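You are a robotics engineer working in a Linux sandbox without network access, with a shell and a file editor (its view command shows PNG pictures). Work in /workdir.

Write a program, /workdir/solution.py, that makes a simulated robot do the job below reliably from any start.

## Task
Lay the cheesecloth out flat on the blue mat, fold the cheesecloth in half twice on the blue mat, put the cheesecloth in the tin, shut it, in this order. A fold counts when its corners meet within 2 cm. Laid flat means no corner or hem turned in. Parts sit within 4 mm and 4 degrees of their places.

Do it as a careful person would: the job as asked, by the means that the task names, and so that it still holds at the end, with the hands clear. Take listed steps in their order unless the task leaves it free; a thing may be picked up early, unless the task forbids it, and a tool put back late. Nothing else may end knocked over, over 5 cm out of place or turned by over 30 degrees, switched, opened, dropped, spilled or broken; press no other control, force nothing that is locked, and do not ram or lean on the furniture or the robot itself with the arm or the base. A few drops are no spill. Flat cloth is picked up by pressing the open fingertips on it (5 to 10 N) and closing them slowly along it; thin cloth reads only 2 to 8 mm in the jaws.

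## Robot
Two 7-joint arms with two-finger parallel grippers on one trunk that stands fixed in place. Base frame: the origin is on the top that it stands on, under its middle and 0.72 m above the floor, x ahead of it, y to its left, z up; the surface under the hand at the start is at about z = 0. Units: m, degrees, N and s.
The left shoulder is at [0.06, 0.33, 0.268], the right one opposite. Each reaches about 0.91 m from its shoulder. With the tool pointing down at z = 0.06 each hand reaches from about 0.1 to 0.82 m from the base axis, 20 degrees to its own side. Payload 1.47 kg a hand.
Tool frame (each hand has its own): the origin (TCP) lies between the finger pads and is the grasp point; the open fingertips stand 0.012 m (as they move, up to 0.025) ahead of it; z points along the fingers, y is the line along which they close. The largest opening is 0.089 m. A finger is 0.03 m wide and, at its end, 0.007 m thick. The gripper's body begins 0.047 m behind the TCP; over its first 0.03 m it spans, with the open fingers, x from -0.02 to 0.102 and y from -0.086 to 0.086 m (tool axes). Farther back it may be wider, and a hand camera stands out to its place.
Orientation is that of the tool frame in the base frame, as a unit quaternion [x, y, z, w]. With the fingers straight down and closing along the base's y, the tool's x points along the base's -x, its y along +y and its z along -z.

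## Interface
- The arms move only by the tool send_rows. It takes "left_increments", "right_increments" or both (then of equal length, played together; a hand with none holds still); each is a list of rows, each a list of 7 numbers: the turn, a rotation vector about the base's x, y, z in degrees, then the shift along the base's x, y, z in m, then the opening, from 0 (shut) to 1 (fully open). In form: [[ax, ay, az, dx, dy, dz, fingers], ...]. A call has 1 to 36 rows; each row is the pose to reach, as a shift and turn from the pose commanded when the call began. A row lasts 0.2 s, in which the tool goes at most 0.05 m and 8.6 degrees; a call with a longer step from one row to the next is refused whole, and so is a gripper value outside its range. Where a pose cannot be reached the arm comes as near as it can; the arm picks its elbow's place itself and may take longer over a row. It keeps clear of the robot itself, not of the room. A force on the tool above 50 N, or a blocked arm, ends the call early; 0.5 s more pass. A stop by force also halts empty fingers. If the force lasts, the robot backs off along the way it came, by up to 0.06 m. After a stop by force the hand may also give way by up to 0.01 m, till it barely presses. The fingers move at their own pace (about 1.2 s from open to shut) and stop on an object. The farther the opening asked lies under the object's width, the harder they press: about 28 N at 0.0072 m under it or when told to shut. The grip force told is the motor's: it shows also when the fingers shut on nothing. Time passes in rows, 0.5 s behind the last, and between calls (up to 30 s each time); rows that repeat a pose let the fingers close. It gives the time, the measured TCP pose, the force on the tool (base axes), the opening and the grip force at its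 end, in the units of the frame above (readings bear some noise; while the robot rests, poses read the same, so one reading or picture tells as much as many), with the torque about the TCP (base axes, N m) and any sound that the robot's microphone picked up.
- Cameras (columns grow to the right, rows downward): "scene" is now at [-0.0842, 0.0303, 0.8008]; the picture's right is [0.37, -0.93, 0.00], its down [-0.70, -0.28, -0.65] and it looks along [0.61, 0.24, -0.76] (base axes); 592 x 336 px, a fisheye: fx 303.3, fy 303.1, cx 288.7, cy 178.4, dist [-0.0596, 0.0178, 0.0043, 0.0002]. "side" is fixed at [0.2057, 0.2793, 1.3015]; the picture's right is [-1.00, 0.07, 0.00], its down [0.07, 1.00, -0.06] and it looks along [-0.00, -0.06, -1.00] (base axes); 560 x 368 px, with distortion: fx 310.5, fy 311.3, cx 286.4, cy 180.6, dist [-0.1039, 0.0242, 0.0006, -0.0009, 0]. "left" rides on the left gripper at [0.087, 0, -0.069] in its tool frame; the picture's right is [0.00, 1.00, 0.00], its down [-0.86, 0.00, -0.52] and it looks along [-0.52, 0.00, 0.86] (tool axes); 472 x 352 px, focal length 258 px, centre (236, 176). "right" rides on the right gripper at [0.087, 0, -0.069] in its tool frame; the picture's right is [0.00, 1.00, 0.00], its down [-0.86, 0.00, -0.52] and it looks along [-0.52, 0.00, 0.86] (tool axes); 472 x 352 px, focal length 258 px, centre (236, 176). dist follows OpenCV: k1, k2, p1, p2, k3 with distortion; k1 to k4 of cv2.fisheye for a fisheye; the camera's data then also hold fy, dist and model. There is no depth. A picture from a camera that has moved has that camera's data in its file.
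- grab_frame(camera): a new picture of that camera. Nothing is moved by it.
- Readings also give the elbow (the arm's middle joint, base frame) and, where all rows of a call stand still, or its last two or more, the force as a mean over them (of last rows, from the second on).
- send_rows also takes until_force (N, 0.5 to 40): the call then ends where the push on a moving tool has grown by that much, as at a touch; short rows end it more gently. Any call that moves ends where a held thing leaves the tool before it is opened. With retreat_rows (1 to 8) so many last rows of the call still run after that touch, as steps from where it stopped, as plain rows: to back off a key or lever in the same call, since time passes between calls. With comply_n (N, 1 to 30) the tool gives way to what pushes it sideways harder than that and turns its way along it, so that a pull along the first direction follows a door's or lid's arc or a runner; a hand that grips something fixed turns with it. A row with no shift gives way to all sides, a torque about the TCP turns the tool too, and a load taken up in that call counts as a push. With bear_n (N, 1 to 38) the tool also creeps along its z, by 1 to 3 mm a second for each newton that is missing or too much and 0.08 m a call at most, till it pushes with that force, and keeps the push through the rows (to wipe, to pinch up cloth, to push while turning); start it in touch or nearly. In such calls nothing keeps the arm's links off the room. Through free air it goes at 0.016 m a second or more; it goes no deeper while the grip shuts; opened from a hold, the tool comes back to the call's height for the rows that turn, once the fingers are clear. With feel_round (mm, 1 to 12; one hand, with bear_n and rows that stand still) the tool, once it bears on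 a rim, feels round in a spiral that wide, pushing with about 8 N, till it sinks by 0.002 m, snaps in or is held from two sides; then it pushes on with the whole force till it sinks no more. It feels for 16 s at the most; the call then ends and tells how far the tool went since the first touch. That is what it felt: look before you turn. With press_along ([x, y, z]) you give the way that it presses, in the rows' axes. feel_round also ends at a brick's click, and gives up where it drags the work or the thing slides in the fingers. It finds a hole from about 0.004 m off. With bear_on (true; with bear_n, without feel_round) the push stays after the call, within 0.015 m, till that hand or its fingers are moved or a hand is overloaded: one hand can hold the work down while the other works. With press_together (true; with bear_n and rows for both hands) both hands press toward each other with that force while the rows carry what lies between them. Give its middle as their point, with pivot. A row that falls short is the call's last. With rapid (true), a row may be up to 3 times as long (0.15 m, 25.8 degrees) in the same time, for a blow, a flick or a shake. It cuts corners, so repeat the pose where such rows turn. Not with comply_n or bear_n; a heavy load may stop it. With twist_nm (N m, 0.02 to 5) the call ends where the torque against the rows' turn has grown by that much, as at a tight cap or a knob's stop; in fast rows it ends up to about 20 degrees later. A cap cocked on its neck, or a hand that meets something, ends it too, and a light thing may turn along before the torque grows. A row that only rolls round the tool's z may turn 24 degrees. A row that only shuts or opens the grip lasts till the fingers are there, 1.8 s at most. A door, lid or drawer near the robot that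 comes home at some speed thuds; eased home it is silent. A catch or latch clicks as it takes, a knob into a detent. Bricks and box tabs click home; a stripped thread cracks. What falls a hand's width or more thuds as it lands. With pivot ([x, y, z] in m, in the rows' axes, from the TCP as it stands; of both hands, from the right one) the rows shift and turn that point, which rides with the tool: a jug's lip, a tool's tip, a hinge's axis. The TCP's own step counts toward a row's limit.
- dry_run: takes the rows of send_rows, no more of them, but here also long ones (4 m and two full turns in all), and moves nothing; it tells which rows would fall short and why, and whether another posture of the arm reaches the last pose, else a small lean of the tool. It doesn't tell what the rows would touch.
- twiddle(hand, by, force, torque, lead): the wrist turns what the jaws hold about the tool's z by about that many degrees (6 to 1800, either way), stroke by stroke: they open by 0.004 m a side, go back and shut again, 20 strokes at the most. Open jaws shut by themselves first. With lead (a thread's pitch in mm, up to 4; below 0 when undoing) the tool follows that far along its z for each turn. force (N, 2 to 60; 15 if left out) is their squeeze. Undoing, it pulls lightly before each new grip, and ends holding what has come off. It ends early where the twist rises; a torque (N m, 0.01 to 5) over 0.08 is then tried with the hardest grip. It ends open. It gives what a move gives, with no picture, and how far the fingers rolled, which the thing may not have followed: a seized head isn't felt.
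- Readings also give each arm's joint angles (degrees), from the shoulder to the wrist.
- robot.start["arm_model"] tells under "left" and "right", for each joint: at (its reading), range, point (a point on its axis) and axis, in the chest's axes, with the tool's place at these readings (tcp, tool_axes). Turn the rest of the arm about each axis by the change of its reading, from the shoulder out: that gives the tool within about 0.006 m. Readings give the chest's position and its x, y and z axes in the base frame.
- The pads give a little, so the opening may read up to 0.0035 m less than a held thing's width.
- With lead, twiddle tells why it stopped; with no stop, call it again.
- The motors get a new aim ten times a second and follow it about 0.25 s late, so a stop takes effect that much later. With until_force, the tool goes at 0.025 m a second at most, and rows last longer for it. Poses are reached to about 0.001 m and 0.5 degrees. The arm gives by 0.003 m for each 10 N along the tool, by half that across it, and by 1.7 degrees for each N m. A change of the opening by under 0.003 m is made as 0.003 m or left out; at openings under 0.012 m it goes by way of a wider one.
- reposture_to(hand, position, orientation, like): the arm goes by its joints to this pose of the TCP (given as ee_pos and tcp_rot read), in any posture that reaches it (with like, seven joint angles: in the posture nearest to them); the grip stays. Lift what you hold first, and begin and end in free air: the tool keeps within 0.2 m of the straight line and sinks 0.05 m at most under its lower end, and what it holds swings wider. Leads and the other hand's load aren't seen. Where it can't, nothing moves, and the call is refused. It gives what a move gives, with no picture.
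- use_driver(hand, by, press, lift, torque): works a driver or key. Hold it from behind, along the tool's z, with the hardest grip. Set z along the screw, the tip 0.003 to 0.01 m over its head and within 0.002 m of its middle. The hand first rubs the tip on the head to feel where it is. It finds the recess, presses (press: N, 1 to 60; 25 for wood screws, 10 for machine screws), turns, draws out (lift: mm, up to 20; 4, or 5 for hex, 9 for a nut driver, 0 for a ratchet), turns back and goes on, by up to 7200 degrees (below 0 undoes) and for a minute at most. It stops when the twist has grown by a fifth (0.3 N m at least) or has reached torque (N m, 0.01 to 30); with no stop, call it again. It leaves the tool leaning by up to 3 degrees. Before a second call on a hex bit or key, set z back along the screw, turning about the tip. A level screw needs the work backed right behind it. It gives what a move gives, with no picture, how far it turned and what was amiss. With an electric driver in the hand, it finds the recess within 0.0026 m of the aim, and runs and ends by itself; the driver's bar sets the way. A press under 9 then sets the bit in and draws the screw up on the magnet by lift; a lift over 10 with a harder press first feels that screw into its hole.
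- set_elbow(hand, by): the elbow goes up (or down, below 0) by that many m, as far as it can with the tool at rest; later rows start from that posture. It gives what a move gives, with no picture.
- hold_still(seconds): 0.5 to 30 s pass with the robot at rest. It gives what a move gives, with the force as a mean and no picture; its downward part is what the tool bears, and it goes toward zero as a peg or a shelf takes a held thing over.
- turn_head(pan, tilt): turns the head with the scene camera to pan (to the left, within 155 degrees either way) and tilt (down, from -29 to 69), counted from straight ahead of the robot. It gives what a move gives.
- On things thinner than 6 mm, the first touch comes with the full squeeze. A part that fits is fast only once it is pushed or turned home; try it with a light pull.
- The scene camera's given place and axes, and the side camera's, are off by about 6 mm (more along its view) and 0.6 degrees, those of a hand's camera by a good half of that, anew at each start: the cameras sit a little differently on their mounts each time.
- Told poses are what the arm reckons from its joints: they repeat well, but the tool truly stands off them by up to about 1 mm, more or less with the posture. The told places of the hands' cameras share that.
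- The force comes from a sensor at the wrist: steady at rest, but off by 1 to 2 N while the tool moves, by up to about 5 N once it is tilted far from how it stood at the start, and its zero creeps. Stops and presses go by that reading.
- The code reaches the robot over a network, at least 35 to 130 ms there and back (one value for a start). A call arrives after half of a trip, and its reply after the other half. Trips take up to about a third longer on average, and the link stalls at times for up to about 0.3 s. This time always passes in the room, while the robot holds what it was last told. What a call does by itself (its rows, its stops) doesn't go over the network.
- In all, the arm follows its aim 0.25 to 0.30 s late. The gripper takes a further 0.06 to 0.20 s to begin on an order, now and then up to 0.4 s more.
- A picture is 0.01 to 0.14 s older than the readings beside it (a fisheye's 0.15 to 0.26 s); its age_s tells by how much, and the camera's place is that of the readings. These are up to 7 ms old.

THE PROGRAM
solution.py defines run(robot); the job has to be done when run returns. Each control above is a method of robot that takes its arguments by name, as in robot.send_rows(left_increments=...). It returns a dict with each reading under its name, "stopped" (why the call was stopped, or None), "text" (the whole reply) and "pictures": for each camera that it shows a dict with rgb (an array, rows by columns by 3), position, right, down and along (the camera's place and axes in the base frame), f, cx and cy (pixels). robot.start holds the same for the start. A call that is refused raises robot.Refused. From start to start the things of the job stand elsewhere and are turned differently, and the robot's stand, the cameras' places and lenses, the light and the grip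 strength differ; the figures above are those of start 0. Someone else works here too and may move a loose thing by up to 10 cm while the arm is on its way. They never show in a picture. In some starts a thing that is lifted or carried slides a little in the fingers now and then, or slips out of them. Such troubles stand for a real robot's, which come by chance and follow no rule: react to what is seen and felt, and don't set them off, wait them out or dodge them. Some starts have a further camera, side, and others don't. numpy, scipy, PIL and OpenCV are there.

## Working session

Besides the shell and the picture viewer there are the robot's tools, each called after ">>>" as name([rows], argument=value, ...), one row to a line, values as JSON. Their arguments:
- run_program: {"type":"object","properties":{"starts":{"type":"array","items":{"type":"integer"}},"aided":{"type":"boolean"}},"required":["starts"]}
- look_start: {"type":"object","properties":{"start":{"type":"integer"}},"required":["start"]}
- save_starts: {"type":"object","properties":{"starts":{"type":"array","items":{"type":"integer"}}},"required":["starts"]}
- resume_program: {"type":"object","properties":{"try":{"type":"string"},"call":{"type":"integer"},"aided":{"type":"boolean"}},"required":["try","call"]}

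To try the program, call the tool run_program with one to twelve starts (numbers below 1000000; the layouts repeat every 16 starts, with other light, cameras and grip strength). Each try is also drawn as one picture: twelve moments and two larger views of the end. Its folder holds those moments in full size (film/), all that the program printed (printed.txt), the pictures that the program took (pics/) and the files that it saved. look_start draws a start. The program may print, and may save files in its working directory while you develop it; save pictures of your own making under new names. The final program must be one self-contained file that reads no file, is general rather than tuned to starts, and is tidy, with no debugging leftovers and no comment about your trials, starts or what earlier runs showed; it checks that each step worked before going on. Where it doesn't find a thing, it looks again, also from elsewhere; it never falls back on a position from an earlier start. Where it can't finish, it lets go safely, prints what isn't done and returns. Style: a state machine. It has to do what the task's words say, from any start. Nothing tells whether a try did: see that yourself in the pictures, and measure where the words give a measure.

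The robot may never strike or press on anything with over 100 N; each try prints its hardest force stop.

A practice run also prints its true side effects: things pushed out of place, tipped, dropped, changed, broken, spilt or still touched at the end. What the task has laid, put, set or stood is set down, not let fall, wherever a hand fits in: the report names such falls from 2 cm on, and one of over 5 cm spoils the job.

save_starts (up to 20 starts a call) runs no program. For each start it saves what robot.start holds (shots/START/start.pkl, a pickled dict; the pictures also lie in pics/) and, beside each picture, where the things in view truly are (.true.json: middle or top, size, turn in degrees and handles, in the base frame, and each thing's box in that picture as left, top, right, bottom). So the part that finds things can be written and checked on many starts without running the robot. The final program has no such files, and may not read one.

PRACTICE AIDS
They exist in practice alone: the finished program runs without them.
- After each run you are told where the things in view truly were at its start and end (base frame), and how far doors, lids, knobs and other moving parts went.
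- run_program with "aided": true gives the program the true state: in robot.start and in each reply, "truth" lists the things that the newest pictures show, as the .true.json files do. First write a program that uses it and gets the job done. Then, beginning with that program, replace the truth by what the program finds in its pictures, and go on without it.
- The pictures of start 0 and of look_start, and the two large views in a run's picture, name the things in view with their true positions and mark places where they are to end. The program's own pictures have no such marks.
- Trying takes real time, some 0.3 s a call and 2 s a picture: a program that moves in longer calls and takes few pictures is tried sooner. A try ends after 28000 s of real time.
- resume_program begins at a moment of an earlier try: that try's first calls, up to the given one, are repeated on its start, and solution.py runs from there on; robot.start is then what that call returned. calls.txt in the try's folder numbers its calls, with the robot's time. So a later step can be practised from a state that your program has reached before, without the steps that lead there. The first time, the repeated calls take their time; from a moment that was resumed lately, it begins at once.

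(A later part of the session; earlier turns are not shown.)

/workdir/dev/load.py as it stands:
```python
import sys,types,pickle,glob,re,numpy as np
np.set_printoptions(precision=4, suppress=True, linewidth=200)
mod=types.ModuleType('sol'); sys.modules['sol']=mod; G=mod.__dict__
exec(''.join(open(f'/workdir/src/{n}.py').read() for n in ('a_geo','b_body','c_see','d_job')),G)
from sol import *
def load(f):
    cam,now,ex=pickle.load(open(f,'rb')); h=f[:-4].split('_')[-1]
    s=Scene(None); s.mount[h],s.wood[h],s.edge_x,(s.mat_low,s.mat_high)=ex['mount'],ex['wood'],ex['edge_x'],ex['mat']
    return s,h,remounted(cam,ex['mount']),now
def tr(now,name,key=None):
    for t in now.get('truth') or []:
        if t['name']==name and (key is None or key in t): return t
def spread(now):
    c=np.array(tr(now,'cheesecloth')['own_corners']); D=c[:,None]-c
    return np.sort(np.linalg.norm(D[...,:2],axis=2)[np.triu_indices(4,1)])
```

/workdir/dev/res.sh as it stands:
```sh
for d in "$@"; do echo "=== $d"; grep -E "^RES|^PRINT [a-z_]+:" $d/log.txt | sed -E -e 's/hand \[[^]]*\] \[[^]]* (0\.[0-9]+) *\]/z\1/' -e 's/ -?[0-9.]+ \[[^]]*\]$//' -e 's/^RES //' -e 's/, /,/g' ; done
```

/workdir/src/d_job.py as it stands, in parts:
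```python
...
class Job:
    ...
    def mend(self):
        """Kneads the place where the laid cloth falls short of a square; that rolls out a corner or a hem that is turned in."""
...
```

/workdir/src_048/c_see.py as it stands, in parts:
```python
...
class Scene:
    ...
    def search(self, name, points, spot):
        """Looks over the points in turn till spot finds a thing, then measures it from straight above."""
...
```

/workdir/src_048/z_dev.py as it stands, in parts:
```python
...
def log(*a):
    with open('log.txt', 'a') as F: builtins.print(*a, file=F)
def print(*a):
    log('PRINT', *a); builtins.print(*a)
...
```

```bash
cd /workdir; sh dev/res.sh runs/049_* | cut -c1-200 | head -150
```

```text
=== runs/049_start221
freed z0.004 [[7,-4,7],[11,-299,4],[-10,-285,2]] 2D 299 3D 299 g 0.0488 0.0488
strip z0.004 [[7,-4,7],[11,-299,4],[-10,-285,2]] 2D 299 3D 299 g 0.0889 0.0889
rub lr z0.004 [[8,-4,8],[13,-267,5],[-10,-264,13]] 2D 267 3D 267 g 0.0064 0.0103
freed z0.004 [[7,-4,8],[12,-285,3],[-14,-275,9]] 2D 285 3D 285 g 0.0488 0.0488
PRINT fold_twice: the edge has rolled up
strip z0.004 [[7,-4,8],[12,-285,3],[-14,-275,9]] 2D 285 3D 285 g 0.0889 0.0889
PRINT fold_twice: the right hand fell short of [ 0.33 -0.01  0.13]
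strip z0.004 [[7,-4,8],[12,-285,3],[-14,-275,9]] 2D 285 3D 285 g 0.0889 0.0889
rub lr z0.004 [[8,-4,8],[11,-256,7],[-13,-256,14]] 2D 256 3D 257 g 0.0048 0.0084
freed z0.004 [[8,-4,8],[12,-278,8],[-10,-272,13]] 2D 278 3D 278 g 0.0488 0.0493
PRINT fold_twice: the edge has rolled up
strip z0.004 [[8,-4,8],[12,-278,8],[-10,-272,13]] 2D 278 3D 278 g 0.0889 0.0889
rub lr z0.004 [[7,-5,8],[7,-246,11],[-17,-246,14]] 2D 247 3D 247 g 0.0048 0.0048
carry z0.004 [[7,-5,8],[5,-91,77],[-19,-90,82]] 2D 92 3D 123 g 0.0035 0.0044
carry z0.004 [[5,-5,9],[5,-43,21],[-19,-42,26]] 2D 46 3D 53 g 0.0035 0.0044
presmooth z0.004 [[6,-3,3],[5,6,15],[-12,-9,6]] 2D 23 3D 24 g 0.0396 0.04
rub l z0.004 [[7,-3,0],[6,11,1],[-9,-7,2]] 2D 23 3D 23 g 0.0416 0.04
rub l z0.003 [[6,-3,1],[12,7,4],[-8,-4,3]] 2D 23 3D 23 g 0.0548 0.04
folded z0.004 [[7,-3,2],[7,10,14],[-14,-11,5]] 2D 30 3D 31 g 0.0405 0.04
PRINT assess: the cloth does not lie as it should
PRINT take_trailing_corner: the cloth has not opened out
PRINT take_trailing_corner: the cloth has not opened out
PRINT take_trailing_corner: the cloth has not opened out
rub r z0.007 [[-10,289,-3],[279,313,0],[292,21,-2]] 2D 419 3D 419 g 0.0889 0.0675
rub r z0.007 [[-12,289,-3],[277,314,0],[258,51,-3]] 2D 419 3D 419 g 0.0889 0.0123
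rub r z0.007 [[-11,289,-3],[280,312,0],[299,15,-3]] 2D 419 3D 419 g 0.0889 0.0851
freed z0.004 [[-28,293,9],[7,296,0],[4,8,0]] 2D 296 3D 296 g 0.0493 0.0488
strip z0.004 [[-28,293,9],[7,296,0],[4,8,0]] 2D 296 3D 296 g 0.0889 0.0889
rub lr z0.004 [[-29,258,10],[6,261,0],[1,-3,19]] 2D 264 3D 265 g 0.0073 0.0079
carry z0.07 [[-31,82,-56],[4,85,-66],[1,6,29]] 2D 88 3D 124 g 0.0035 0.0077
carry z0.015 [[-37,25,2],[0,39,-2],[0,0,30]] 2D 45 3D 53 g 0.0035 0.0077
presmooth z0.022 [[-32,2,-16],[6,14,-16],[1,13,-9]] 2D 40 3D 40 g 0.0396 0.0396
rub l z0.005 [[-38,-7,0],[0,5,-2],[-3,5,-1]] 2D 40 3D 40 g 0.0425 0.0396
rub l z0.005 [[-27,6,-1],[-1,4,-2],[-4,5,-1]] 2D 28 3D 28 g 0.046 0.0396
folded z0.014 [[-36,-7,-8],[2,3,-10],[-1,3,-3]] 2D 39 3D 39 g 0.0407 0.0396
rub l z0.02 [[-30,-9,-13],[0,4,-16],[1,2,-7]] 2D 33 3D 34 g 0.0048 0.0889
carry z0.261 [[18,19,-228],[0,4,-16],[2,2,-7]] 2D 26 3D 229 g 0.0048 0.0889
carry z0.283 [[27,16,-238],[1,5,-15],[2,2,-6]] 2D 31 3D 240 g 0.0048 0.0889
carry z0.274 [[24,1,-232],[-2,2,-16],[0,1,-6]] 2D 26 3D 233 g 0.0048 0.0889
carry z0.031 [[-46,-53,-26],[-2,2,-17],[1,1,-7]] 2D 72 3D 75 g 0.0048 0.0889
freed z0.014 [[-47,-60,-9],[-12,4,-9],[-9,0,-4]] 2D 76 3D 77 g 0.0708 0.0889
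presmooth z0.014 [[-47,-60,-9],[-12,4,-9],[-9,0,-4]] 2D 76 3D 77 g 0.0708 0.0889
rub l z0.016 [[-42,-60,-11],[-13,4,-11],[-10,1,-7]] 2D 73 3D 74 g 0.0411 0.0889
rub l z0.016 [[-42,-61,-11],[-13,4,-11],[-10,1,-9]] 2D 74 3D 75 g 0.042 0.0889
stowed z0.008 [[-45,-63,-3],[-15,3,-3],[-13,0,0]] 2D 77 3D 77 g 0.0411 0.0889
PRINT check_stowed: the packet does not lie folded in the tin
=== runs/049_start222
freed z0.004 [[6,-2,0],[5,-294,10],[-4,-299,0]] 2D 299 3D 299 g 0.0488 0.0484
strip z0.004 [[6,-2,0],[5,-294,10],[-4,-299,0]] 2D 299 3D 299 g 0.0888 0.0884
rub lr z0.004 [[7,-2,0],[4,-264,16],[-6,-262,0]] 2D 264 3D 265 g 0.01 0.004
freed z0.004 [[7,-2,0],[2,-287,12],[-7,-288,0]] 2D 288 3D 288 g 0.0492 0.0484
PRINT fold_twice: the edge has rolled up
strip z0.004 [[7,-2,0],[2,-287,12],[-7,-288,0]] 2D 288 3D 288 g 0.0888 0.0884
rub lr z0.004 [[7,-2,0],[3,-251,14],[-7,-249,1]] 2D 251 3D 251 g 0.004 0.004
carry z0.004 [[7,-2,0],[5,-85,79],[-6,-88,68]] 2D 88 3D 116 g 0.0032 0.004
carry z0.004 [[7,-2,0],[8,-45,23],[-3,-45,12]] 2D 46 3D 51 g 0.0032 0.004
presmooth z0.004 [[7,-2,0],[7,2,14],[1,-14,17]] 2D 17 3D 22 g 0.04 0.0404
rub l z0.003 [[7,-1,1],[8,5,3],[4,-7,3]] 2D 13 3D 13 g 0.0416 0.0404
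rub l z0.004 [[6,-2,0],[7,4,1],[4,-7,2]] 2D 11 3D 11 g 0.048 0.0404
folded z0.004 [[6,-2,0],[8,5,6],[4,-9,5]] 2D 15 3D 15 g 0.0412 0.0404
rub l z0.012 [[4,3,2],[5,7,10],[-3,-4,10]] 2D 14 3D 14 g 0.004 0.0888
carry z0.255 [[4,3,2],[5,7,10],[-3,-4,10]] 2D 14 3D 14 g 0.004 0.0888
carry z0.273 [[4,3,3],[5,5,11],[-3,-6,10]] 2D 14 3D 14 g 0.004 0.0888
carry z0.266 [[5,4,1],[7,8,9],[-1,-2,12]] 2D 13 3D 14 g 0.004 0.0888
carry z0.023 [[4,4,1],[6,8,8],[-1,-2,11]] 2D 12 3D 13 g 0.004 0.0888
freed z0.005 [[3,-2,0],[8,4,14],[8,-14,15]] 2D 18 3D 22 g 0.0708 0.0888
presmooth z0.005 [[3,-2,0],[8,4,14],[8,-14,15]] 2D 18 3D 22 g 0.0708 0.0888
rub l z0.005 [[2,5,2],[6,1,13],[12,-16,6]] 2D 23 3D 24 g 0.0416 0.0888
rub l z0.005 [[2,6,2],[5,2,12],[11,-15,6]] 2D 23 3D 23 g 0.0428 0.0888
stowed z0.005 [[1,6,0],[8,5,8],[11,-17,5]] 2D 25 3D 26 g 0.0412 0.0888
=== runs/049_start223
PRINT take_trailing_corner: the corner was missed
freed z0.004 [[6,-298,0],[14,-300,0],[11,-5,0]] 2D 300 3D 300 g 0.0488 0.0488
strip z0.004 [[6,-298,0],[14,-300,0],[11,-5,0]] 2D 300 3D 300 g 0.0887 0.0887
rub lr z0.004 [[2,-265,-1],[14,-264,2],[10,-5,0]] 2D 265 3D 265 g 0.006 0.0048
carry z0.004 [[3,-108,70],[13,-88,67],[10,-5,0]] 2D 108 3D 129 g 0.0027 0.0048
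carry z0.004 [[1,-58,21],[14,-42,12],[10,-6,0]] 2D 58 3D 62 g 0.0027 0.0048
presmooth z0.004 [[14,-34,21],[17,-6,17],[13,-5,0]] 2D 37 3D 42 g 0.0399 0.0396
rub l z0.003 [[0,-16,30],[19,0,1],[15,-5,0]] 2D 25 3D 38 g 0.0411 0.0396
rub l z0.003 [[4,-3,42],[14,-3,0],[13,-6,0]] 2D 14 3D 43 g 0.0449 0.0396
folded z0.004 [[21,-9,18],[13,-1,10],[11,-6,0]] 2D 23 3D 29 g 0.0405 0.0396
PRINT assess: the cloth does not lie as it should
PRINT take_side_corner: the cloth has not opened out
rub l z0.006 [[-261,-38,-2],[-275,-314,-2],[15,-293,-2]] 2D 417 3D 417 g 0.0677 0.0887
rub l z0.006 [[-249,-82,-2],[-266,-317,-2],[24,-295,-2]] 2D 414 3D 414 g 0.0124 0.0887
rub l z0.006 [[-259,-45,-2],[-272,-316,-2],[18,-294,-2]] 2D 417 3D 417 g 0.0872 0.0887
PRINT mend: stopped in row 3 (left hand): the arm was blocked (arm near the robot's body); the commanded pose is now the measured one
=== runs/049_start224
freed z0.004 [[5,-3,1],[8,-296,1],[0,-298,0]] 2D 298 3D 298 g 0.0486 0.0486
strip z0.004 [[5,-3,1],[8,-296,1],[0,-298,0]] 2D 298 3D 298 g 0.0889 0.0889
rub lr z0.004 [[6,-4,1],[8,-265,7],[0,-264,0]] 2D 265 3D 265 g 0.0072 0.0046
carry z0.004 [[5,-3,1],[6,-95,67],[-3,-95,62]] 2D 95 3D 116 g 0.0061 0.0046
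carry z0.004 [[5,-3,1],[8,-41,11],[0,-42,8]] 2D 42 3D 43 g 0.0061 0.0046
presmooth z0.004 [[5,-2,2],[9,-4,13],[3,-11,16]] 2D 11 3D 20 g 0.0403 0.0403
rub l z0.003 [[5,-3,1],[10,-2,1],[6,-7,2]] 2D 10 3D 10 g 0.0414 0.0399
rub l z0.003 [[5,-3,1],[8,-3,1],[6,-7,2]] 2D 9 3D 9 g 0.0471 0.0399
folded z0.004 [[6,-2,2],[9,-1,4],[6,-7,5]] 2D 9 3D 10 g 0.0407 0.0399
rub l z0.004 [[6,-2,2],[9,-1,4],[6,-7,5]] 2D 9 3D 10 g 0.0638 0.0889
freed z0.004 [[7,1,0],[3,-1,15],[3,-8,10]] 2D 10 3D 16 g 0.0711 0.0889
PRINT stow: the edge has rolled up
rub l z0.011 [[2,-1,-5],[8,5,7],[1,-3,10]] 2D 11 3D 15 g 0.0046 0.0889
carry z0.254 [[2,-1,-6],[9,5,6],[2,-3,10]] 2D 11 3D 16 g 0.0046 0.0889
carry z0.271 [[3,0,-5],[7,4,8],[0,-4,10]] 2D 11 3D 16 g 0.0046 0.0889
carry z0.266 [[1,-2,-6],[8,6,4],[2,-1,10]] 2D 11 3D 16 g 0.0046 0.0889
carry z0.022 [[2,-2,-6],[9,6,4],[2,-1,10]] 2D 11 3D 16 g 0.0046 0.0889
freed z0.005 [[-4,7,0],[3,6,8],[5,-7,7]] 2D 17 3D 18 g 0.0707 0.0889
presmooth z0.005 [[-4,7,0],[3,6,8],[5,-7,7]] 2D 17 3D 18 g 0.0707 0.0889
rub l z0.005 [[-3,8,0],[3,6,8],[8,-5,7]] 2D 17 3D 18 g 0.0422 0.0889
rub l z0.005 [[-5,6,0],[0,3,9],[8,-5,7]] 2D 17 3D 18 g 0.0433 0.0889
stowed z0.005 [[-5,7,0],[2,5,8],[8,-5,5]] 2D 18 3D 18 g 0.0403 0.0889
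=== runs/049_start225
freed z0.004 [[5,-3,1],[13,-298,6],[5,-298,0]] 2D 298 3D 298 g 0.0485 0.0492
strip z0.004 [[5,-3,1],[13,-298,6],[5,-298,0]] 2D 298 3D 298 g 0.0884 0.0888
rub lr z0.004 [[5,-2,1],[10,-260,5],[3,-260,0]] 2D 260 3D 260 g 0.0067 0.0041
carry z0.004 [[5,-2,1],[3,-92,69],[-4,-94,64]] 2D 94 3D 115 g 0.0059 0.0041
carry z0.004 [[5,-3,7],[7,-44,14],[0,-46,9]] 2D 46 3D 47 g 0.0059 0.0041
presmooth z0.004 [[5,-2,0],[5,-1,13],[0,-11,15]] 2D 11 3D 19 g 0.0403 0.0396
rub l z0.003 [[5,-2,1],[5,2,1],[1,-5,3]] 2D 8 3D 8 g 0.0411 0.0396
rub l z0.003 [[5,-3,1],[5,0,1],[2,-5,2]] 2D 6 3D 6 g 0.0437 0.0396
folded z0.004 [[5,-3,0],[5,0,7],[5,-4,8]] 2D 6 3D 10 g 0.0396 0.0396
PRINT assess: the cloth does not lie as it should
freed z0.007 [[-7,-1,-3],[-15,296,-3],[0,293,-2]] 2D 297 3D 297 g 0.0488 0.0492
strip z0.007 [[-7,-1,-3],[-15,296,-3],[0,293,-2]] 2D 297 3D 297 g 0.0888 0.0888
rub lr z0.028 [[5,4,-24],[1,264,-24],[16,260,-23]] 2D 264 3D 265 g 0.0078 0.0041
carry z0.095 [[-3,-7,-25],[-7,80,-91],[8,76,-90]] 2D 87 3D 121 g 0.0037 0.0037
carry z0.042 [[-4,-1,-27],[-9,43,-38],[5,38,-32]] 2D 44 3D 58 g 0.0037 0.0037
presmooth z0.006 [[-8,-17,15],[-10,2,-2],[3,-4,-1]] 2D 19 3D 26 g 0.0396 0.0396
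rub l z0.004 [[-6,-8,1],[-11,3,-1],[3,-3,-1]] 2D 15 3D 15 g 0.0411 0.0396
rub l z0.004 [[-5,-7,2],[-11,4,-1],[3,-3,-1]] 2D 16 3D 16 g 0.0433 0.0396
folded z0.005 [[-3,-8,7],[-12,2,-1],[2,-5,-1]] 2D 16 3D 16 g 0.0407 0.0396
rub l z0.019 [[-10,-9,1],[-9,-7,-9],[-2,-4,-1]] 2D 13 3D 15 g 0.0048 0.0888
carry z0.26 [[-10,-9,5],[-12,-7,-7],[-2,-4,-1]] 2D 14 3D 16 g 0.0044 0.0888
carry z0.283 [[-8,-11,-1],[-5,-7,-13],[0,-3,-3]] 2D 14 3D 16 g 0.0044 0.0888
carry z0.272 [[-8,-11,5],[-8,-11,-7],[-1,-4,-1]] 2D 14 3D 15 g 0.0044 0.0888
carry z0.029 [[-8,-11,5],[-8,-11,-8],[-1,-4,-1]] 2D 14 3D 16 g 0.0044 0.0888
freed z0.016 [[-2,-11,7],[-2,-14,-4],[0,-3,-2]] 2D 14 3D 15 g 0.0718 0.0888
presmooth z0.016 [[-2,-11,7],[-2,-14,-4],[0,-3,-2]] 2D 14 3D 15 g 0.0718 0.0888
rub l z0.013 [[-1,-11,-2],[-2,-12,-8],[0,-1,-4]] 2D 12 3D 15 g 0.0407 0.0888
rub l z0.012 [[-1,-11,-1],[-2,-11,-7],[0,0,-2]] 2D 11 3D 13 g 0.0414 0.0888
stowed z0.009 [[-2,-11,1],[-3,-12,-4],[-1,-1,-2]] 2D 12 3D 13 g 0.0407 0.0888
=== runs/049_start226
PRINT lay: the hands do not hold the ends of one hem
PRINT assess: the cloth does not lie as it should
=== runs/049_start227
freed z0.004 [[12,-4,0],[9,-298,11],[6,-298,0]] 2D 298 3D 298 g 0.0493 0.0486
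strip z0.004 [[12,-4,0],[9,-298,11],[6,-298,0]] 2D 298 3D 298 g 0.089 0.089
rub lr z0.004 [[12,-5,0],[10,-265,5],[3,-264,0]] 2D 265 3D 265 g 0.0064 0.0109
freed z0.004 [[12,-5,0],[6,-287,5],[1,-285,0]] 2D 287 3D 287 g 0.0493 0.0483
PRINT fold_twice: the edge has rolled up
```

```bash
cd /workdir; cat > dev/t31.py <<'EOF'
from load import *
# mends: lack before / after
for d in sorted(glob.glob('/workdir/runs/0[2-5]*')):
    try: L=open(d+'/log.txt').read().split('\n')
    except: continue
    if not any('== mend' in l for l in L): continue
    out=[]
    for i,l in enumerate(L):
        if '== lay' in l: out.append('LAY')
        if 'span' in l and out and out[-1]=='LAY': out.append(l.split()[-1])
        if '== mend' in l:
            prev=[x for x in L[max(0,i-6):i] if 'fill' in x]
            b=[x for x in L[max(0,i-4):i] if 'blunt' in x]
            m=re.search(r'(\d\.\d+) x (\d\.\d+).*fill (\S+)',prev[-1]) if prev else None
            out.append('mend(%s %s)'%(' '.join(m.groups()) if m else '',b[-1].split()[-1] if b else ''))
        if '== fold_once' in l: out.append('OK')
        if 'PRINT assess' in l or 'PRINT mend' in l: out.append('FAIL')
    print(d[14:],' '.join(out))
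EOF
cd dev; python3 t31.py; cat > t32.py <<'EOF'
from load import *
# heap pinch gaps and what came after
for d in sorted(glob.glob('/workdir/runs/0[3-5]*')):
    try: L=open(d+'/log.txt').read().split('\n')
    except: continue
    out=[]
    for i,l in enumerate(L):
        if '== take_heap' in l:
            seg=[]
            for x in L[i+1:]:
                if '== take_heap' in x or '== halve' in x: seg.append(x); break
                seg.append(x)
            p=[re.search(r': (\d\.\d+)',x).group(1) for x in seg if 'pinch {' in x][:1]
            sp=[x.split()[-1] for x in seg if ' span' in x]
            pr=[x[6:] for x in seg if x.startswith('PRINT')]
            out.append(f"{p} {sp} {pr}")
    if out: print(d[14:],' ; '.join(out))
EOF
python3 t32.py | cut -c1-330
```

```text
042_start178 LAY 0.213 OK FAIL LAY 0.205 LAY 0.199 mend(0.2968 0.2934 0.851 ) mend(0.2998 0.2908 0.869 ) mend(0.2999 0.2888 0.879 ) mend(0.2993 0.2900 0.884 ) FAIL
042_start188 LAY 0.214 mend(0.3044 0.2998 0.946 0.023) FAIL FAIL FAIL FAIL FAIL FAIL FAIL FAIL FAIL FAIL FAIL FAIL FAIL FAIL
042_start192 LAY 0.213 OK FAIL LAY 0.194 mend(0.3030 0.2990 0.922 0.019) mend(0.3030 0.2999 0.929 0.027) OK FAIL
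042_start205 LAY 0.212 OK FAIL LAY 0.212 mend(0.3029 0.3010 0.941 0.032) mend(0.3028 0.3022 0.924 0.030) FAIL
043_start211 LAY 0.212 OK FAIL LAY 0.216 mend(0.3001 0.2982 0.953 0.039) mend(0.3023 0.2968 0.948 0.045) mend(0.3042 0.2971 0.936 0.054) FAIL
043_start212 LAY 0.213 mend(0.3038 0.2975 0.957 0.017) OK FAIL LAY 0.203 OK
043_start214 LAY 0.213 OK FAIL LAY 0.214 mend(0.2994 0.2953 0.908 ) mend(0.2978 0.2944 0.915 ) mend(0.2952 0.2929 0.916 ) mend(0.2965 0.2958 0.904 ) FAIL
043_start215 LAY 0.213 OK FAIL LAY 0.189 mend(0.2979 0.2967 0.944 0.024) mend(0.2972 0.2965 0.942 0.027) mend(0.2991 0.2973 0.937 0.023) mend(0.2989 0.2950 0.933 0.027) FAIL
049_start221 LAY 0.213 OK FAIL LAY 0.213 mend(0.3041 0.2967 0.940 0.018) OK
049_start223 LAY 0.213 OK FAIL LAY 0.202 mend(0.3007 0.2985 0.944 0.040) mend(0.3011 0.3006 0.948 0.042) FAIL
049_start228 LAY 0.213 mend(0.3010 0.2950 0.972 0.023) OK FAIL LAY 0.197 mend(0.2952 0.2912 0.904 ) mend(0.2974 0.2910 0.903 ) mend(0.2974 0.2891 0.914 ) mend(0.2981 0.2874 0.915 ) FAIL
049_start229 LAY 0.213 OK FAIL LAY 0.197 mend(0.3004 0.2951 0.944 0.034) FAIL
049_start232 LAY 0.213 mend(0.3038 0.2953 0.943 0.020) mend(0.3010 0.2954 0.946 0.015) OK FAIL LAY 0.214 mend(0.2989 0.2965 0.963 0.020) mend(0.2965 0.2963 0.962 0.018) mend(0.2987 0.2951 0.961 0.014) OK FAIL
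030_start142 ['0.0028'] ['0.343'] []
030_start143 ['0.002'] ['0.331', '0.361'] [] ; ['0.0044'] ['0.282', '0.287', '0.334', '0.317', '0.317'] ['take_trailing_corner: no two opposite corners were found', 'Not done: lay the cloth out flat, fold it once, fold it again, put it in the tin, shut the tin', "['give_up'] 1489"]
030_start144 ['0.0028'] ['0.364'] [] ; ['0.0'] [] ['take_heap: the heap was missed', 'Not done: lay the cloth out flat, fold it once, fold it again, put it in the tin, shut the tin', "['give_up'] 658"]
030_start146 ['0.0029'] ['0.335', '0.337', '0.360'] []
030_start148 ['0.0029'] ['0.352'] []
030_start150 ['0.0029'] [] ['take_trailing_corner: the right arm cannot go straight to [ 0.35 -0.24  0.28]'] ; ['0.0072'] ['0.335', '0.329', '0.360'] []
034_start150 ['0.0029'] ['0.350'] []
034_start151 ['0.0029'] ['0.361'] []
034_start152 ['0.0027'] ['0.367'] [] ; ['0.004'] ['0.218', '0.378'] []
034_start153 ['0.003'] ['0.371'] []
034_start154 ['0.0028'] ['0.346'] []
034_start155 ['0.0'] [] ['take_heap: the heap was missed'] ; ['0.0024'] ['0.331', '0.334', '0.359'] []
034_start156 ['0.0029'] ['0.324', '0.310', '0.350'] [] ; ['0.0029'] ['0.320', '0.353'] [] ; ['0.0029'] ['0.373'] []
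034_start157 ['0.0028'] ['0.362'] []
034_start158 ['0.0024'] ['0.363'] []
034_start159 ['0.0033'] ['0.305', '0.323', '0.340'] []
034_start162 ['0.0031'] ['0.315', '0.316', '0.361'] []
034_start163 ['0.0028'] ['0.366'] []
035_start164 ['0.0026'] ['0.361'] []
035_start165 ['0.0025'] ['0.359'] []
035_start166 ['0.0028'] ['0.286', '0.281', '0.343'] [] ; ['0.0028'] ['0.236', '0.363'] []
035_start167 ['0.0029'] ['0.355'] []
035_start168 ['0.0029'] ['0.379'] []
035_start169 ['0.0027'] ['0.328', '0.359'] []
035_start170 ['0.0027'] ['0.363'] []
035_start171 ['0.002'] ['0.351', '0.349'] [] ; [] [] ['take_heap: the left arm cannot go straight to [0.26 0.31 0.09]'] ; [] [] ['take_heap: the left arm cannot go straight to [0.26 0.31 0.09]'] ; [] [] ['take_heap: the left arm cannot go straight to [0.26 0.31 0.09]'] ; [] [] ['take_heap: the left arm cannot go straight to [0.2
035_start172 ['0.003'] ['0.380'] []
035_start173 ['0.0033'] ['0.367'] []
035_start174 ['0.0029'] ['0.361'] []
035_start177 ['0.0028'] ['0.390'] []
037_start176 ['0.0029'] ['0.381'] [] ; ['0.002'] [] ['take_trailing_corner: reposture_to was refused: it found no way there; nothing moved'] ; ['0.002'] ['0.291', '0.277', '0.361'] []
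037_start178 ['0.0023'] ['0.348'] [] ; ['0.0036'] ['0.365'] [] ; ['0.0092'] ['0.291', '0.324', '0.312', '0.361'] []
037_start179 ['0.0023'] ['0.360'] [] ; ['0.0032'] ['0.325', '0.332', '0.328', '0.344'] []
037_start180 ['0.0028'] ['0.335', '0.357'] []
037_start181 ['0.0029'] ['0.325', '0.353'] [] ; ['0.0029'] ['0.360'] [] ; ['0.0044'] ['0.338', '0.337', '0.336', '0.360'] []
037_start183 ['0.0029'] ['0.363'] []
037_start184 ['0.0029'] ['0.361'] [] ; ['0.0024'] ['0.381'] []
037_start185 ['0.0028'] ['0.328', '0.347'] []
037_start188 ['0.0029'] ['0.359'] []
037_start189 ['0.0024'] ['0.358'] [] ; ['0.0066'] [] ['take_trailing_corner: the hands would come too near each other'] ; ['0.0018'] [] ['take_trailing_corner: the hands would come too near each other'] ; ['0.0049'] [] ['take_trailing_corner: the hands would come too near each other'] ; ['0.0024'] [] ['take_trailing_corner: stop
037_start190 ['0.0029'] ['0.362'] [] ; ['0.0015'] [] ['take_trailing_corner: the hands would come too near each other'] ; ['0.0'] [] ['take_heap: the heap was missed'] ; ['0.0025'] ['0.277', '0.379'] []
037_start193 ['0.0029'] ['0.352'] []
042_start159 ['0.0015'] ['0.319', '0.318', '0.327', '0.349'] []
042_start178 ['0.0032'] ['0.345'] [] ; ['0.0016'] ['0.379'] [] ; ['0.0023'] ['0.205', '0.337', '0.359'] []
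042_start181 ['0.0029'] ['0.337', '0.339'] [] ; ['0.0036'] ['0.200', '0.342'] []
042_start188 ['0.0029'] ['0.330', '0.358'] []
042_start192 ['0.0028'] ['0.374'] [] ; ['0.0028'] ['0.335', '0.337', '0.359'] []
042_start193 ['0.0029'] ['0.336', '0.360'] []
042_start195 ['0.0029'] ['0.396'] [] ; ['0.0029'] ['0.310', '0.361'] []
042_start196 ['0.0029'] ['0.322', '0.361'] [] ; ['0.0032'] ['0.370'] []
042_start198 ['0.0029'] ['0.367'] []
042_start201 ['0.0027'] ['0.368'] [] ; ['0.002'] [] ['take_trailing_corner: the cloth has not opened out'] ; ['0.0027'] ['0.298', '0.307', '0.309', '0.369'] []
042_start205 ['0.0023'] ['0.361'] [] ; ['0.0049'] ['0.282', '0.272', '0.270', '0.274', '0.359'] []
042_start206 ['0.0027'] ['0.365'] [] ; ['0.0036'] ['0.269', '0.374'] []
043_start208 ['0.003'] ['0.363'] [] ; ['0.0048'] ['0.248', '0.273', '0.348'] []
043_start209 ['0.0032'] ['0.354'] [] ; ['0.0043'] ['0.246', '0.284', '0.310', '0.313', '0.312', '0.316', '0.383'] []
043_start210 ['0.0027'] ['0.319', '0.356'] []
043_start211 ['0.0027'] ['0.352'] [] ; ['0.002'] ['0.375'] []
043_start212 ['0.0027'] ['0.366'] [] ; ['0.0049'] [] ['take_trailing_corner: the cloth has not opened out'] ; ['0.0032'] ['0.266', '0.368'] []
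043_start213 ['0.0028'] ['0.344'] [] ; ['0.0028'] ['0.359'] []
043_start214 ['0.003'] ['0.381'] [] ; ['0.0063'] ['0.242', '0.231', '0.241', '0.232', '0.348'] []
043_start215 ['0.0029'] ['0.377'] [] ; ['0.0041'] [] ['take_trailing_corner: the cloth has not opened out'] ; [] [] ['take_heap: stopped in row 1 (right hand): the held thing left the tool; the commanded pose is now the measured one'] ; ['0.0036'] ['0.320', '0.306', '0.297', '0.351'] []
043_start216 ['0.0027'] ['0.372'] []
043_start217 ['0.0029'] ['0.378'] []
043_start219 ['0.0021'] ['0.350'] ['take_trailing_corner: the corner was missed'] ; ['0.0'] [] ['take_heap: the heap was missed'] ; ['0.0'] [] ['take_heap: the heap was missed'] ; ['0.0028'] ['0.337', '0.362'] []
043_start220 ['0.0029'] ['0.332', '0.332', '0.335', '0.332', '0.331', '0.334', '0.333'] ['take_trailing_corner: no two opposite corners were found', "['take_trailing_corner'] 1341"]
049_start221 ['0.0029'] ['0.360'] [] ; ['0.0059'] [] ['take_trailing_corner: the cloth has not opened out'] ; ['0.0053'] [] ['take_trailing_corner: the cloth has not opened out'] ; ['0.0044'] [] ['take_trailing_corner: the cloth has not opened out'] ; ['0.0035'] ['0.309', '0.316', '0.292', '0.365'] []
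049_start222 ['0.0028'] ['0.372'] []
049_start223 ['0.002'] [] ['take_trailing_corner: the corner was missed'] ; ['0.0027'] ['0.372', '0.368'] [] ; ['0.0027'] ['0.354'] [] ; ['0.0027'] ['0.379'] []
049_start224 ['0.003'] ['0.378'] []
049_start225 ['0.003'] ['0.375'] [] ; ['0.003'] ['0.362'] []
049_start226 ['0.0027'] ['0.331', '0.324', '0.313', '0.296', '0.332', '0.344'] [] ; ['0.004'] ['0.285', '0.338'] []
049_start227 ['0.0029'] ['0.364'] [] ; ['0.0029'] ['0.382'] [] ; ['0.0048'] [] ['take_trailing_corner: the cloth has not opened out', "['take_trailing_corner'] 1370"]
049_start228 ['0.0028'] ['0.335', '0.344'] [] ; ['0.0052'] ['0.248', '0.273', '0.357'] []
049_start229 ['0.0027'] ['0.361'] [] ; ['0.0037'] ['0.243', '0.284'] ['take_trailing_corner: the corner was missed'] ; ['0.0027'] ['0.356'] []
049_start230 ['0.0029'] ['0.360'] []
049_start231 ['0.0028'] ['0.360'] []
049_start232 ['0.0027'] ['0.366'] [] ; ['0.0027'] ['0.366'] []
```

```bash
cd /workdir; for n in 221 222 224 225 230 231 232; do echo "== $n"; grep -A8 "== check_stowed" runs/049_start$n/log.txt | cut -c1-220 | head -12; done; ls runs/049_start222 runs/049_start222/pics | head -60; cat dev/mont.py dev/load.py
```

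```text
== 221
800.6 == check_stowed (stage 4; call 353)
804.1 pic 47 check_stowed own [[0.401, 0.542, 0.008], [0.356, 0.479, 0.005], [0.386, 0.545, 0.005], [0.388, 0.542, 0.008]] open 0.19 top 0.073
     tin (B([0.3495 0.4891] yaw 0.0 0.2210 x 0.2150 top 0.0000), B([0.3518 0.4889] yaw 0.1 0.2156 x 0.2156 top 0.0000))
804.1 pic 48 check_stowed own [[0.401, 0.542, 0.008], [0.356, 0.479, 0.005], [0.386, 0.545, 0.005], [0.388, 0.542, 0.008]] open 0.19 top 0.073
     B([0.3288 0.4694] yaw 90.0 0.1450 x 0.1400 top 0.0000) fill 0.738 sight 0.76 sides [0.131 0.093 0.123 0.12 ]
PRINT check_stowed: the packet does not lie folded in the tin
PRINT ['check_stowed'] 2314
== 222
281.4 == check_stowed (stage 4; call 136)
283.0 pic 24 check_stowed own [[0.45, 0.54, 0.005], [0.451, 0.546, 0.005], [0.458, 0.545, 0.013], [0.461, 0.523, 0.01]] open 0.27 top 0.022
     tin (B([0.4005 0.491 ] yaw 0.0 0.2170 x 0.2150 top 0.0000), B([0.4009 0.4907] yaw -0.0 0.2158 x 0.2158 top 0.0000))
283.0 pic 25 check_stowed own [[0.45, 0.54, 0.005], [0.451, 0.546, 0.005], [0.458, 0.545, 0.013], [0.461, 0.523, 0.01]] open 0.27 top 0.022
     B([0.3824 0.4707] yaw 0.0 0.1510 x 0.1480 top 0.0000) fill 0.969 sight 0.51 sides [0.146 0.14  0.137 0.146]
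     crease 0.000 blunt 0.010
PRINT ['check_stowed'] 848
== 224
274.5 == check_stowed (stage 4; call 134)
276.1 pic 25 check_stowed own [[0.457, 0.589, 0.005], [0.452, 0.596, 0.005], [0.459, 0.594, 0.013], [0.465, 0.584, 0.01]] open 0.27 top 0.019
     tin (B([0.401  0.5398] yaw 0.0 0.2180 x 0.2160 top 0.0000), B([0.4013 0.5397] yaw -0.0 0.2165 x 0.2165 top 0.0000))
276.1 pic 26 check_stowed own [[0.457, 0.589, 0.005], [0.452, 0.596, 0.005], [0.459, 0.594, 0.013], [0.465, 0.584, 0.01]] open 0.27 top 0.019
     B([0.3818 0.5234] yaw 176.5 0.1542 x 0.1530 top 0.0000) fill 0.949 sight 0.57 sides [0.144 0.139 0.137 0.148]
     crease 0.000 blunt 0.010
276.1 == take_lid (stage 4; call 137)
278.5 pic 27 take_lid lid [0.073, 0.624, 0.02] 43.0 0 tin [0.402, 0.54, 0.025] 90.0
     lid (B([0.0709 0.6234] yaw 42.5 0.0816 x 0.0166 top 0.0000), B([0.0718 0.6229] yaw 42.9 0.2240 x 0.2240 top 0.0187))
== 225
448.7 == check_stowed (stage 4; call 209)
452.0 pic 33 check_stowed own [[0.351, 0.647, 0.009], [0.349, 0.636, 0.01], [0.348, 0.635, 0.005], [0.35, 0.646, 0.007]] open 0.27 top 0.023
     tin (B([0.3025 0.5901] yaw 0.0 0.2170 x 0.2160 top 0.0000), B([0.3029 0.59  ] yaw 0.0 0.2160 x 0.2160 top 0.0000))
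452.0 pic 34 check_stowed own [[0.351, 0.647, 0.009], [0.349, 0.636, 0.01], [0.348, 0.635, 0.005], [0.35, 0.646, 0.007]] open 0.27 top 0.023
     B([0.2821 0.5691] yaw 1.2 0.1474 x 0.1471 top 0.0000) fill 0.958 sight 0.50 sides [0.139 0.135 0.14  0.146]
     crease 0.001 blunt 0.010
PRINT ['check_stowed'] 1316
== 230
399.7 == check_stowed (stage 4; call 199)
401.4 pic 40 check_stowed own [[0.452, 0.572, 0.005], [0.453, 0.591, 0.005], [0.453, 0.603, 0.007], [0.455, 0.59, 0.008]] open 0.26 top 0.024
     tin (B([0.4015 0.5389] yaw 0.0 0.2170 x 0.2170 top 0.0000), B([0.4016 0.5384] yaw 0.1 0.2163 x 0.2163 top 0.0000))
401.4 pic 41 check_stowed own [[0.452, 0.572, 0.005], [0.453, 0.591, 0.005], [0.453, 0.603, 0.007], [0.455, 0.59, 0.008]] open 0.26 top 0.024
     B([0.383  0.5237] yaw 91.1 0.1543 x 0.1494 top 0.0000) fill 0.958 sight 0.65 sides [0.14  0.142 0.141 0.144]
     crease 0.000 blunt 0.009
PRINT ['check_stowed'] 1073
== 231
306.4 == check_stowed (stage 4; call 161)
308.0 pic 32 check_stowed own [[0.408, 0.64, 0.008], [0.402, 0.653, 0.009], [0.403, 0.651, 0.015], [0.402, 0.64, 0.014]] open 0.27 top 0.025
     tin (B([0.352  0.5909] yaw 180.0 0.2180 x 0.2180 top 0.0000), B([0.3524 0.5906] yaw 0.1 0.2173 x 0.2173 top 0.0000))
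308.0 pic 33 check_stowed own [[0.408, 0.64, 0.008], [0.402, 0.653, 0.009], [0.403, 0.651, 0.015], [0.402, 0.64, 0.014]] open 0.27 top 0.025
     B([0.3319 0.5756] yaw 88.1 0.1545 x 0.1451 top 0.0000) fill 0.953 sight 0.66 sides [0.135 0.141 0.134 0.152]
     crease 0.000 blunt 0.009
PRINT ['check_stowed'] 913
== 232
runs/049_start222:
calls.txt
film
film.png
log.txt
moves.txt
p001_survey_right.pkl
p002_survey_right.pkl
p003_survey_right.pkl
p004_survey_right.pkl
p005_survey_left.pkl
p006_survey_left.pkl
p007_survey_left.pkl
p008_survey_left.pkl
p009_assess_right.pkl
p010_take_trailing_corner_left.pkl
p011_take_side_corner_left.pkl
p012_assess_right.pkl
p013_assess_left.pkl
p014_fold_twice_left.pkl
p015_assess_left.pkl
p016_fold_twice_left.pkl
p017_fold_twice_left.pkl
p018_fold_twice_left.pkl
p019_assess_left.pkl
p020_stow_left.pkl
p021_stow_left.pkl
p022_stow_left.pkl
p023_stow_left.pkl
p024_check_stowed_left.pkl
p025_check_stowed_left.pkl
pics
printed.txt
solution.py

runs/049_start222/pics:
000_left.json
000_left.png
000_right.json
000_right.png
000_scene.json
000_scene.png
000_side.json
000_side.png
004_right.json
004_right.png
006_right.json
006_right.png
009_right.json
009_right.png
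011_right.json
011_right.png
015_left.json
015_left.png
018_left.json
018_left.png
020_left.json
020_left.png
023_left.json
023_left.png
import sys, glob, pickle
from PIL import Image, ImageDraw
def mont(files, out, cols=3, scale=1.0):
    ims=[]
    for f in files:
        if f.endswith('.pkl'): im=Image.fromarray(pickle.load(open(f,'rb'))[0]['rgb'])
        else: im=Image.open(f).convert('RGB')
        if scale!=1: im=im.resize((int(im.width*scale),int(im.height*scale)),Image.LANCZOS)
        ImageDraw.Draw(im).text((3,3),'/'.join(f.split('/')[-3:]).replace('runs/','').replace('pics/',''),fill=(255,0,0)); ims.append(im)
    w=max(i.width for i in ims); h=max(i.height for i in ims)
    cols=min(cols,len(ims))
    W=Image.new('RGB',(w*cols,h*((len(ims)+cols-1)//cols)))
    for i,im in enumerate(ims): W.paste(im,((i%cols)*w,(i//cols)*h))
    W.save(out)
if __name__=='__main__':
    mont(sys.argv[4:], sys.argv[1], int(sys.argv[2]), float(sys.argv[3]))
import sys,types,pickle,glob,re,numpy as np
np.set_printoptions(precision=4, suppress=True, linewidth=200)
mod=types.ModuleType('sol'); sys.modules['sol']=mod; G=mod.__dict__
exec(''.join(open(f'/workdir/src/{n}.py').read() for n in ('a_geo','b_body','c_see','d_job')),G)
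from sol import *
def load(f):
    cam,now,ex=pickle.load(open(f,'rb')); h=f[:-4].split('_')[-1]
    s=Scene(None); s.mount[h],s.wood[h],s.edge_x,(s.mat_low,s.mat_high)=ex['mount'],ex['wood'],ex['edge_x'],ex['mat']
    return s,h,remounted(cam,ex['mount']),now
def tr(now,name,key=None):
    for t in now.get('truth') or []:
        if t['name']==name and (key is None or key in t): return t
def spread(now):
    c=np.array(tr(now,'cheesecloth')['own_corners']); D=c[:,None]-c
    return np.sort(np.linalg.norm(D[...,:2],axis=2)[np.triu_indices(4,1)])
```

```bash
cd /workdir; python3 dev/mont.py pics/m.png 3 1.0 runs/049_start222/p025* runs/049_start224/p026* runs/049_start225/p034* runs/049_start230/p041* runs/049_start231/p033* runs/049_start222/p019* runs/049_start224/p0*assess_left* | true; ls runs/049_start224/*.pkl | tail -14
```

```text
runs/049_start224/p016_fold_twice_left.pkl
runs/049_start224/p017_assess_left.pkl
runs/049_start224/p018_stow_left.pkl
runs/049_start224/p019_stow_left.pkl
runs/049_start224/p020_assess_left.pkl
runs/049_start224/p021_stow_left.pkl
runs/049_start224/p022_stow_left.pkl
runs/049_start224/p023_stow_left.pkl
runs/049_start224/p024_stow_left.pkl
runs/049_start224/p025_check_stowed_left.pkl
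runs/049_start224/p026_check_stowed_left.pkl
runs/049_start224/p027_take_lid_left.pkl
runs/049_start224/p028_take_lid_left.pkl
runs/049_start224/p029_check_shut_left.pkl
```

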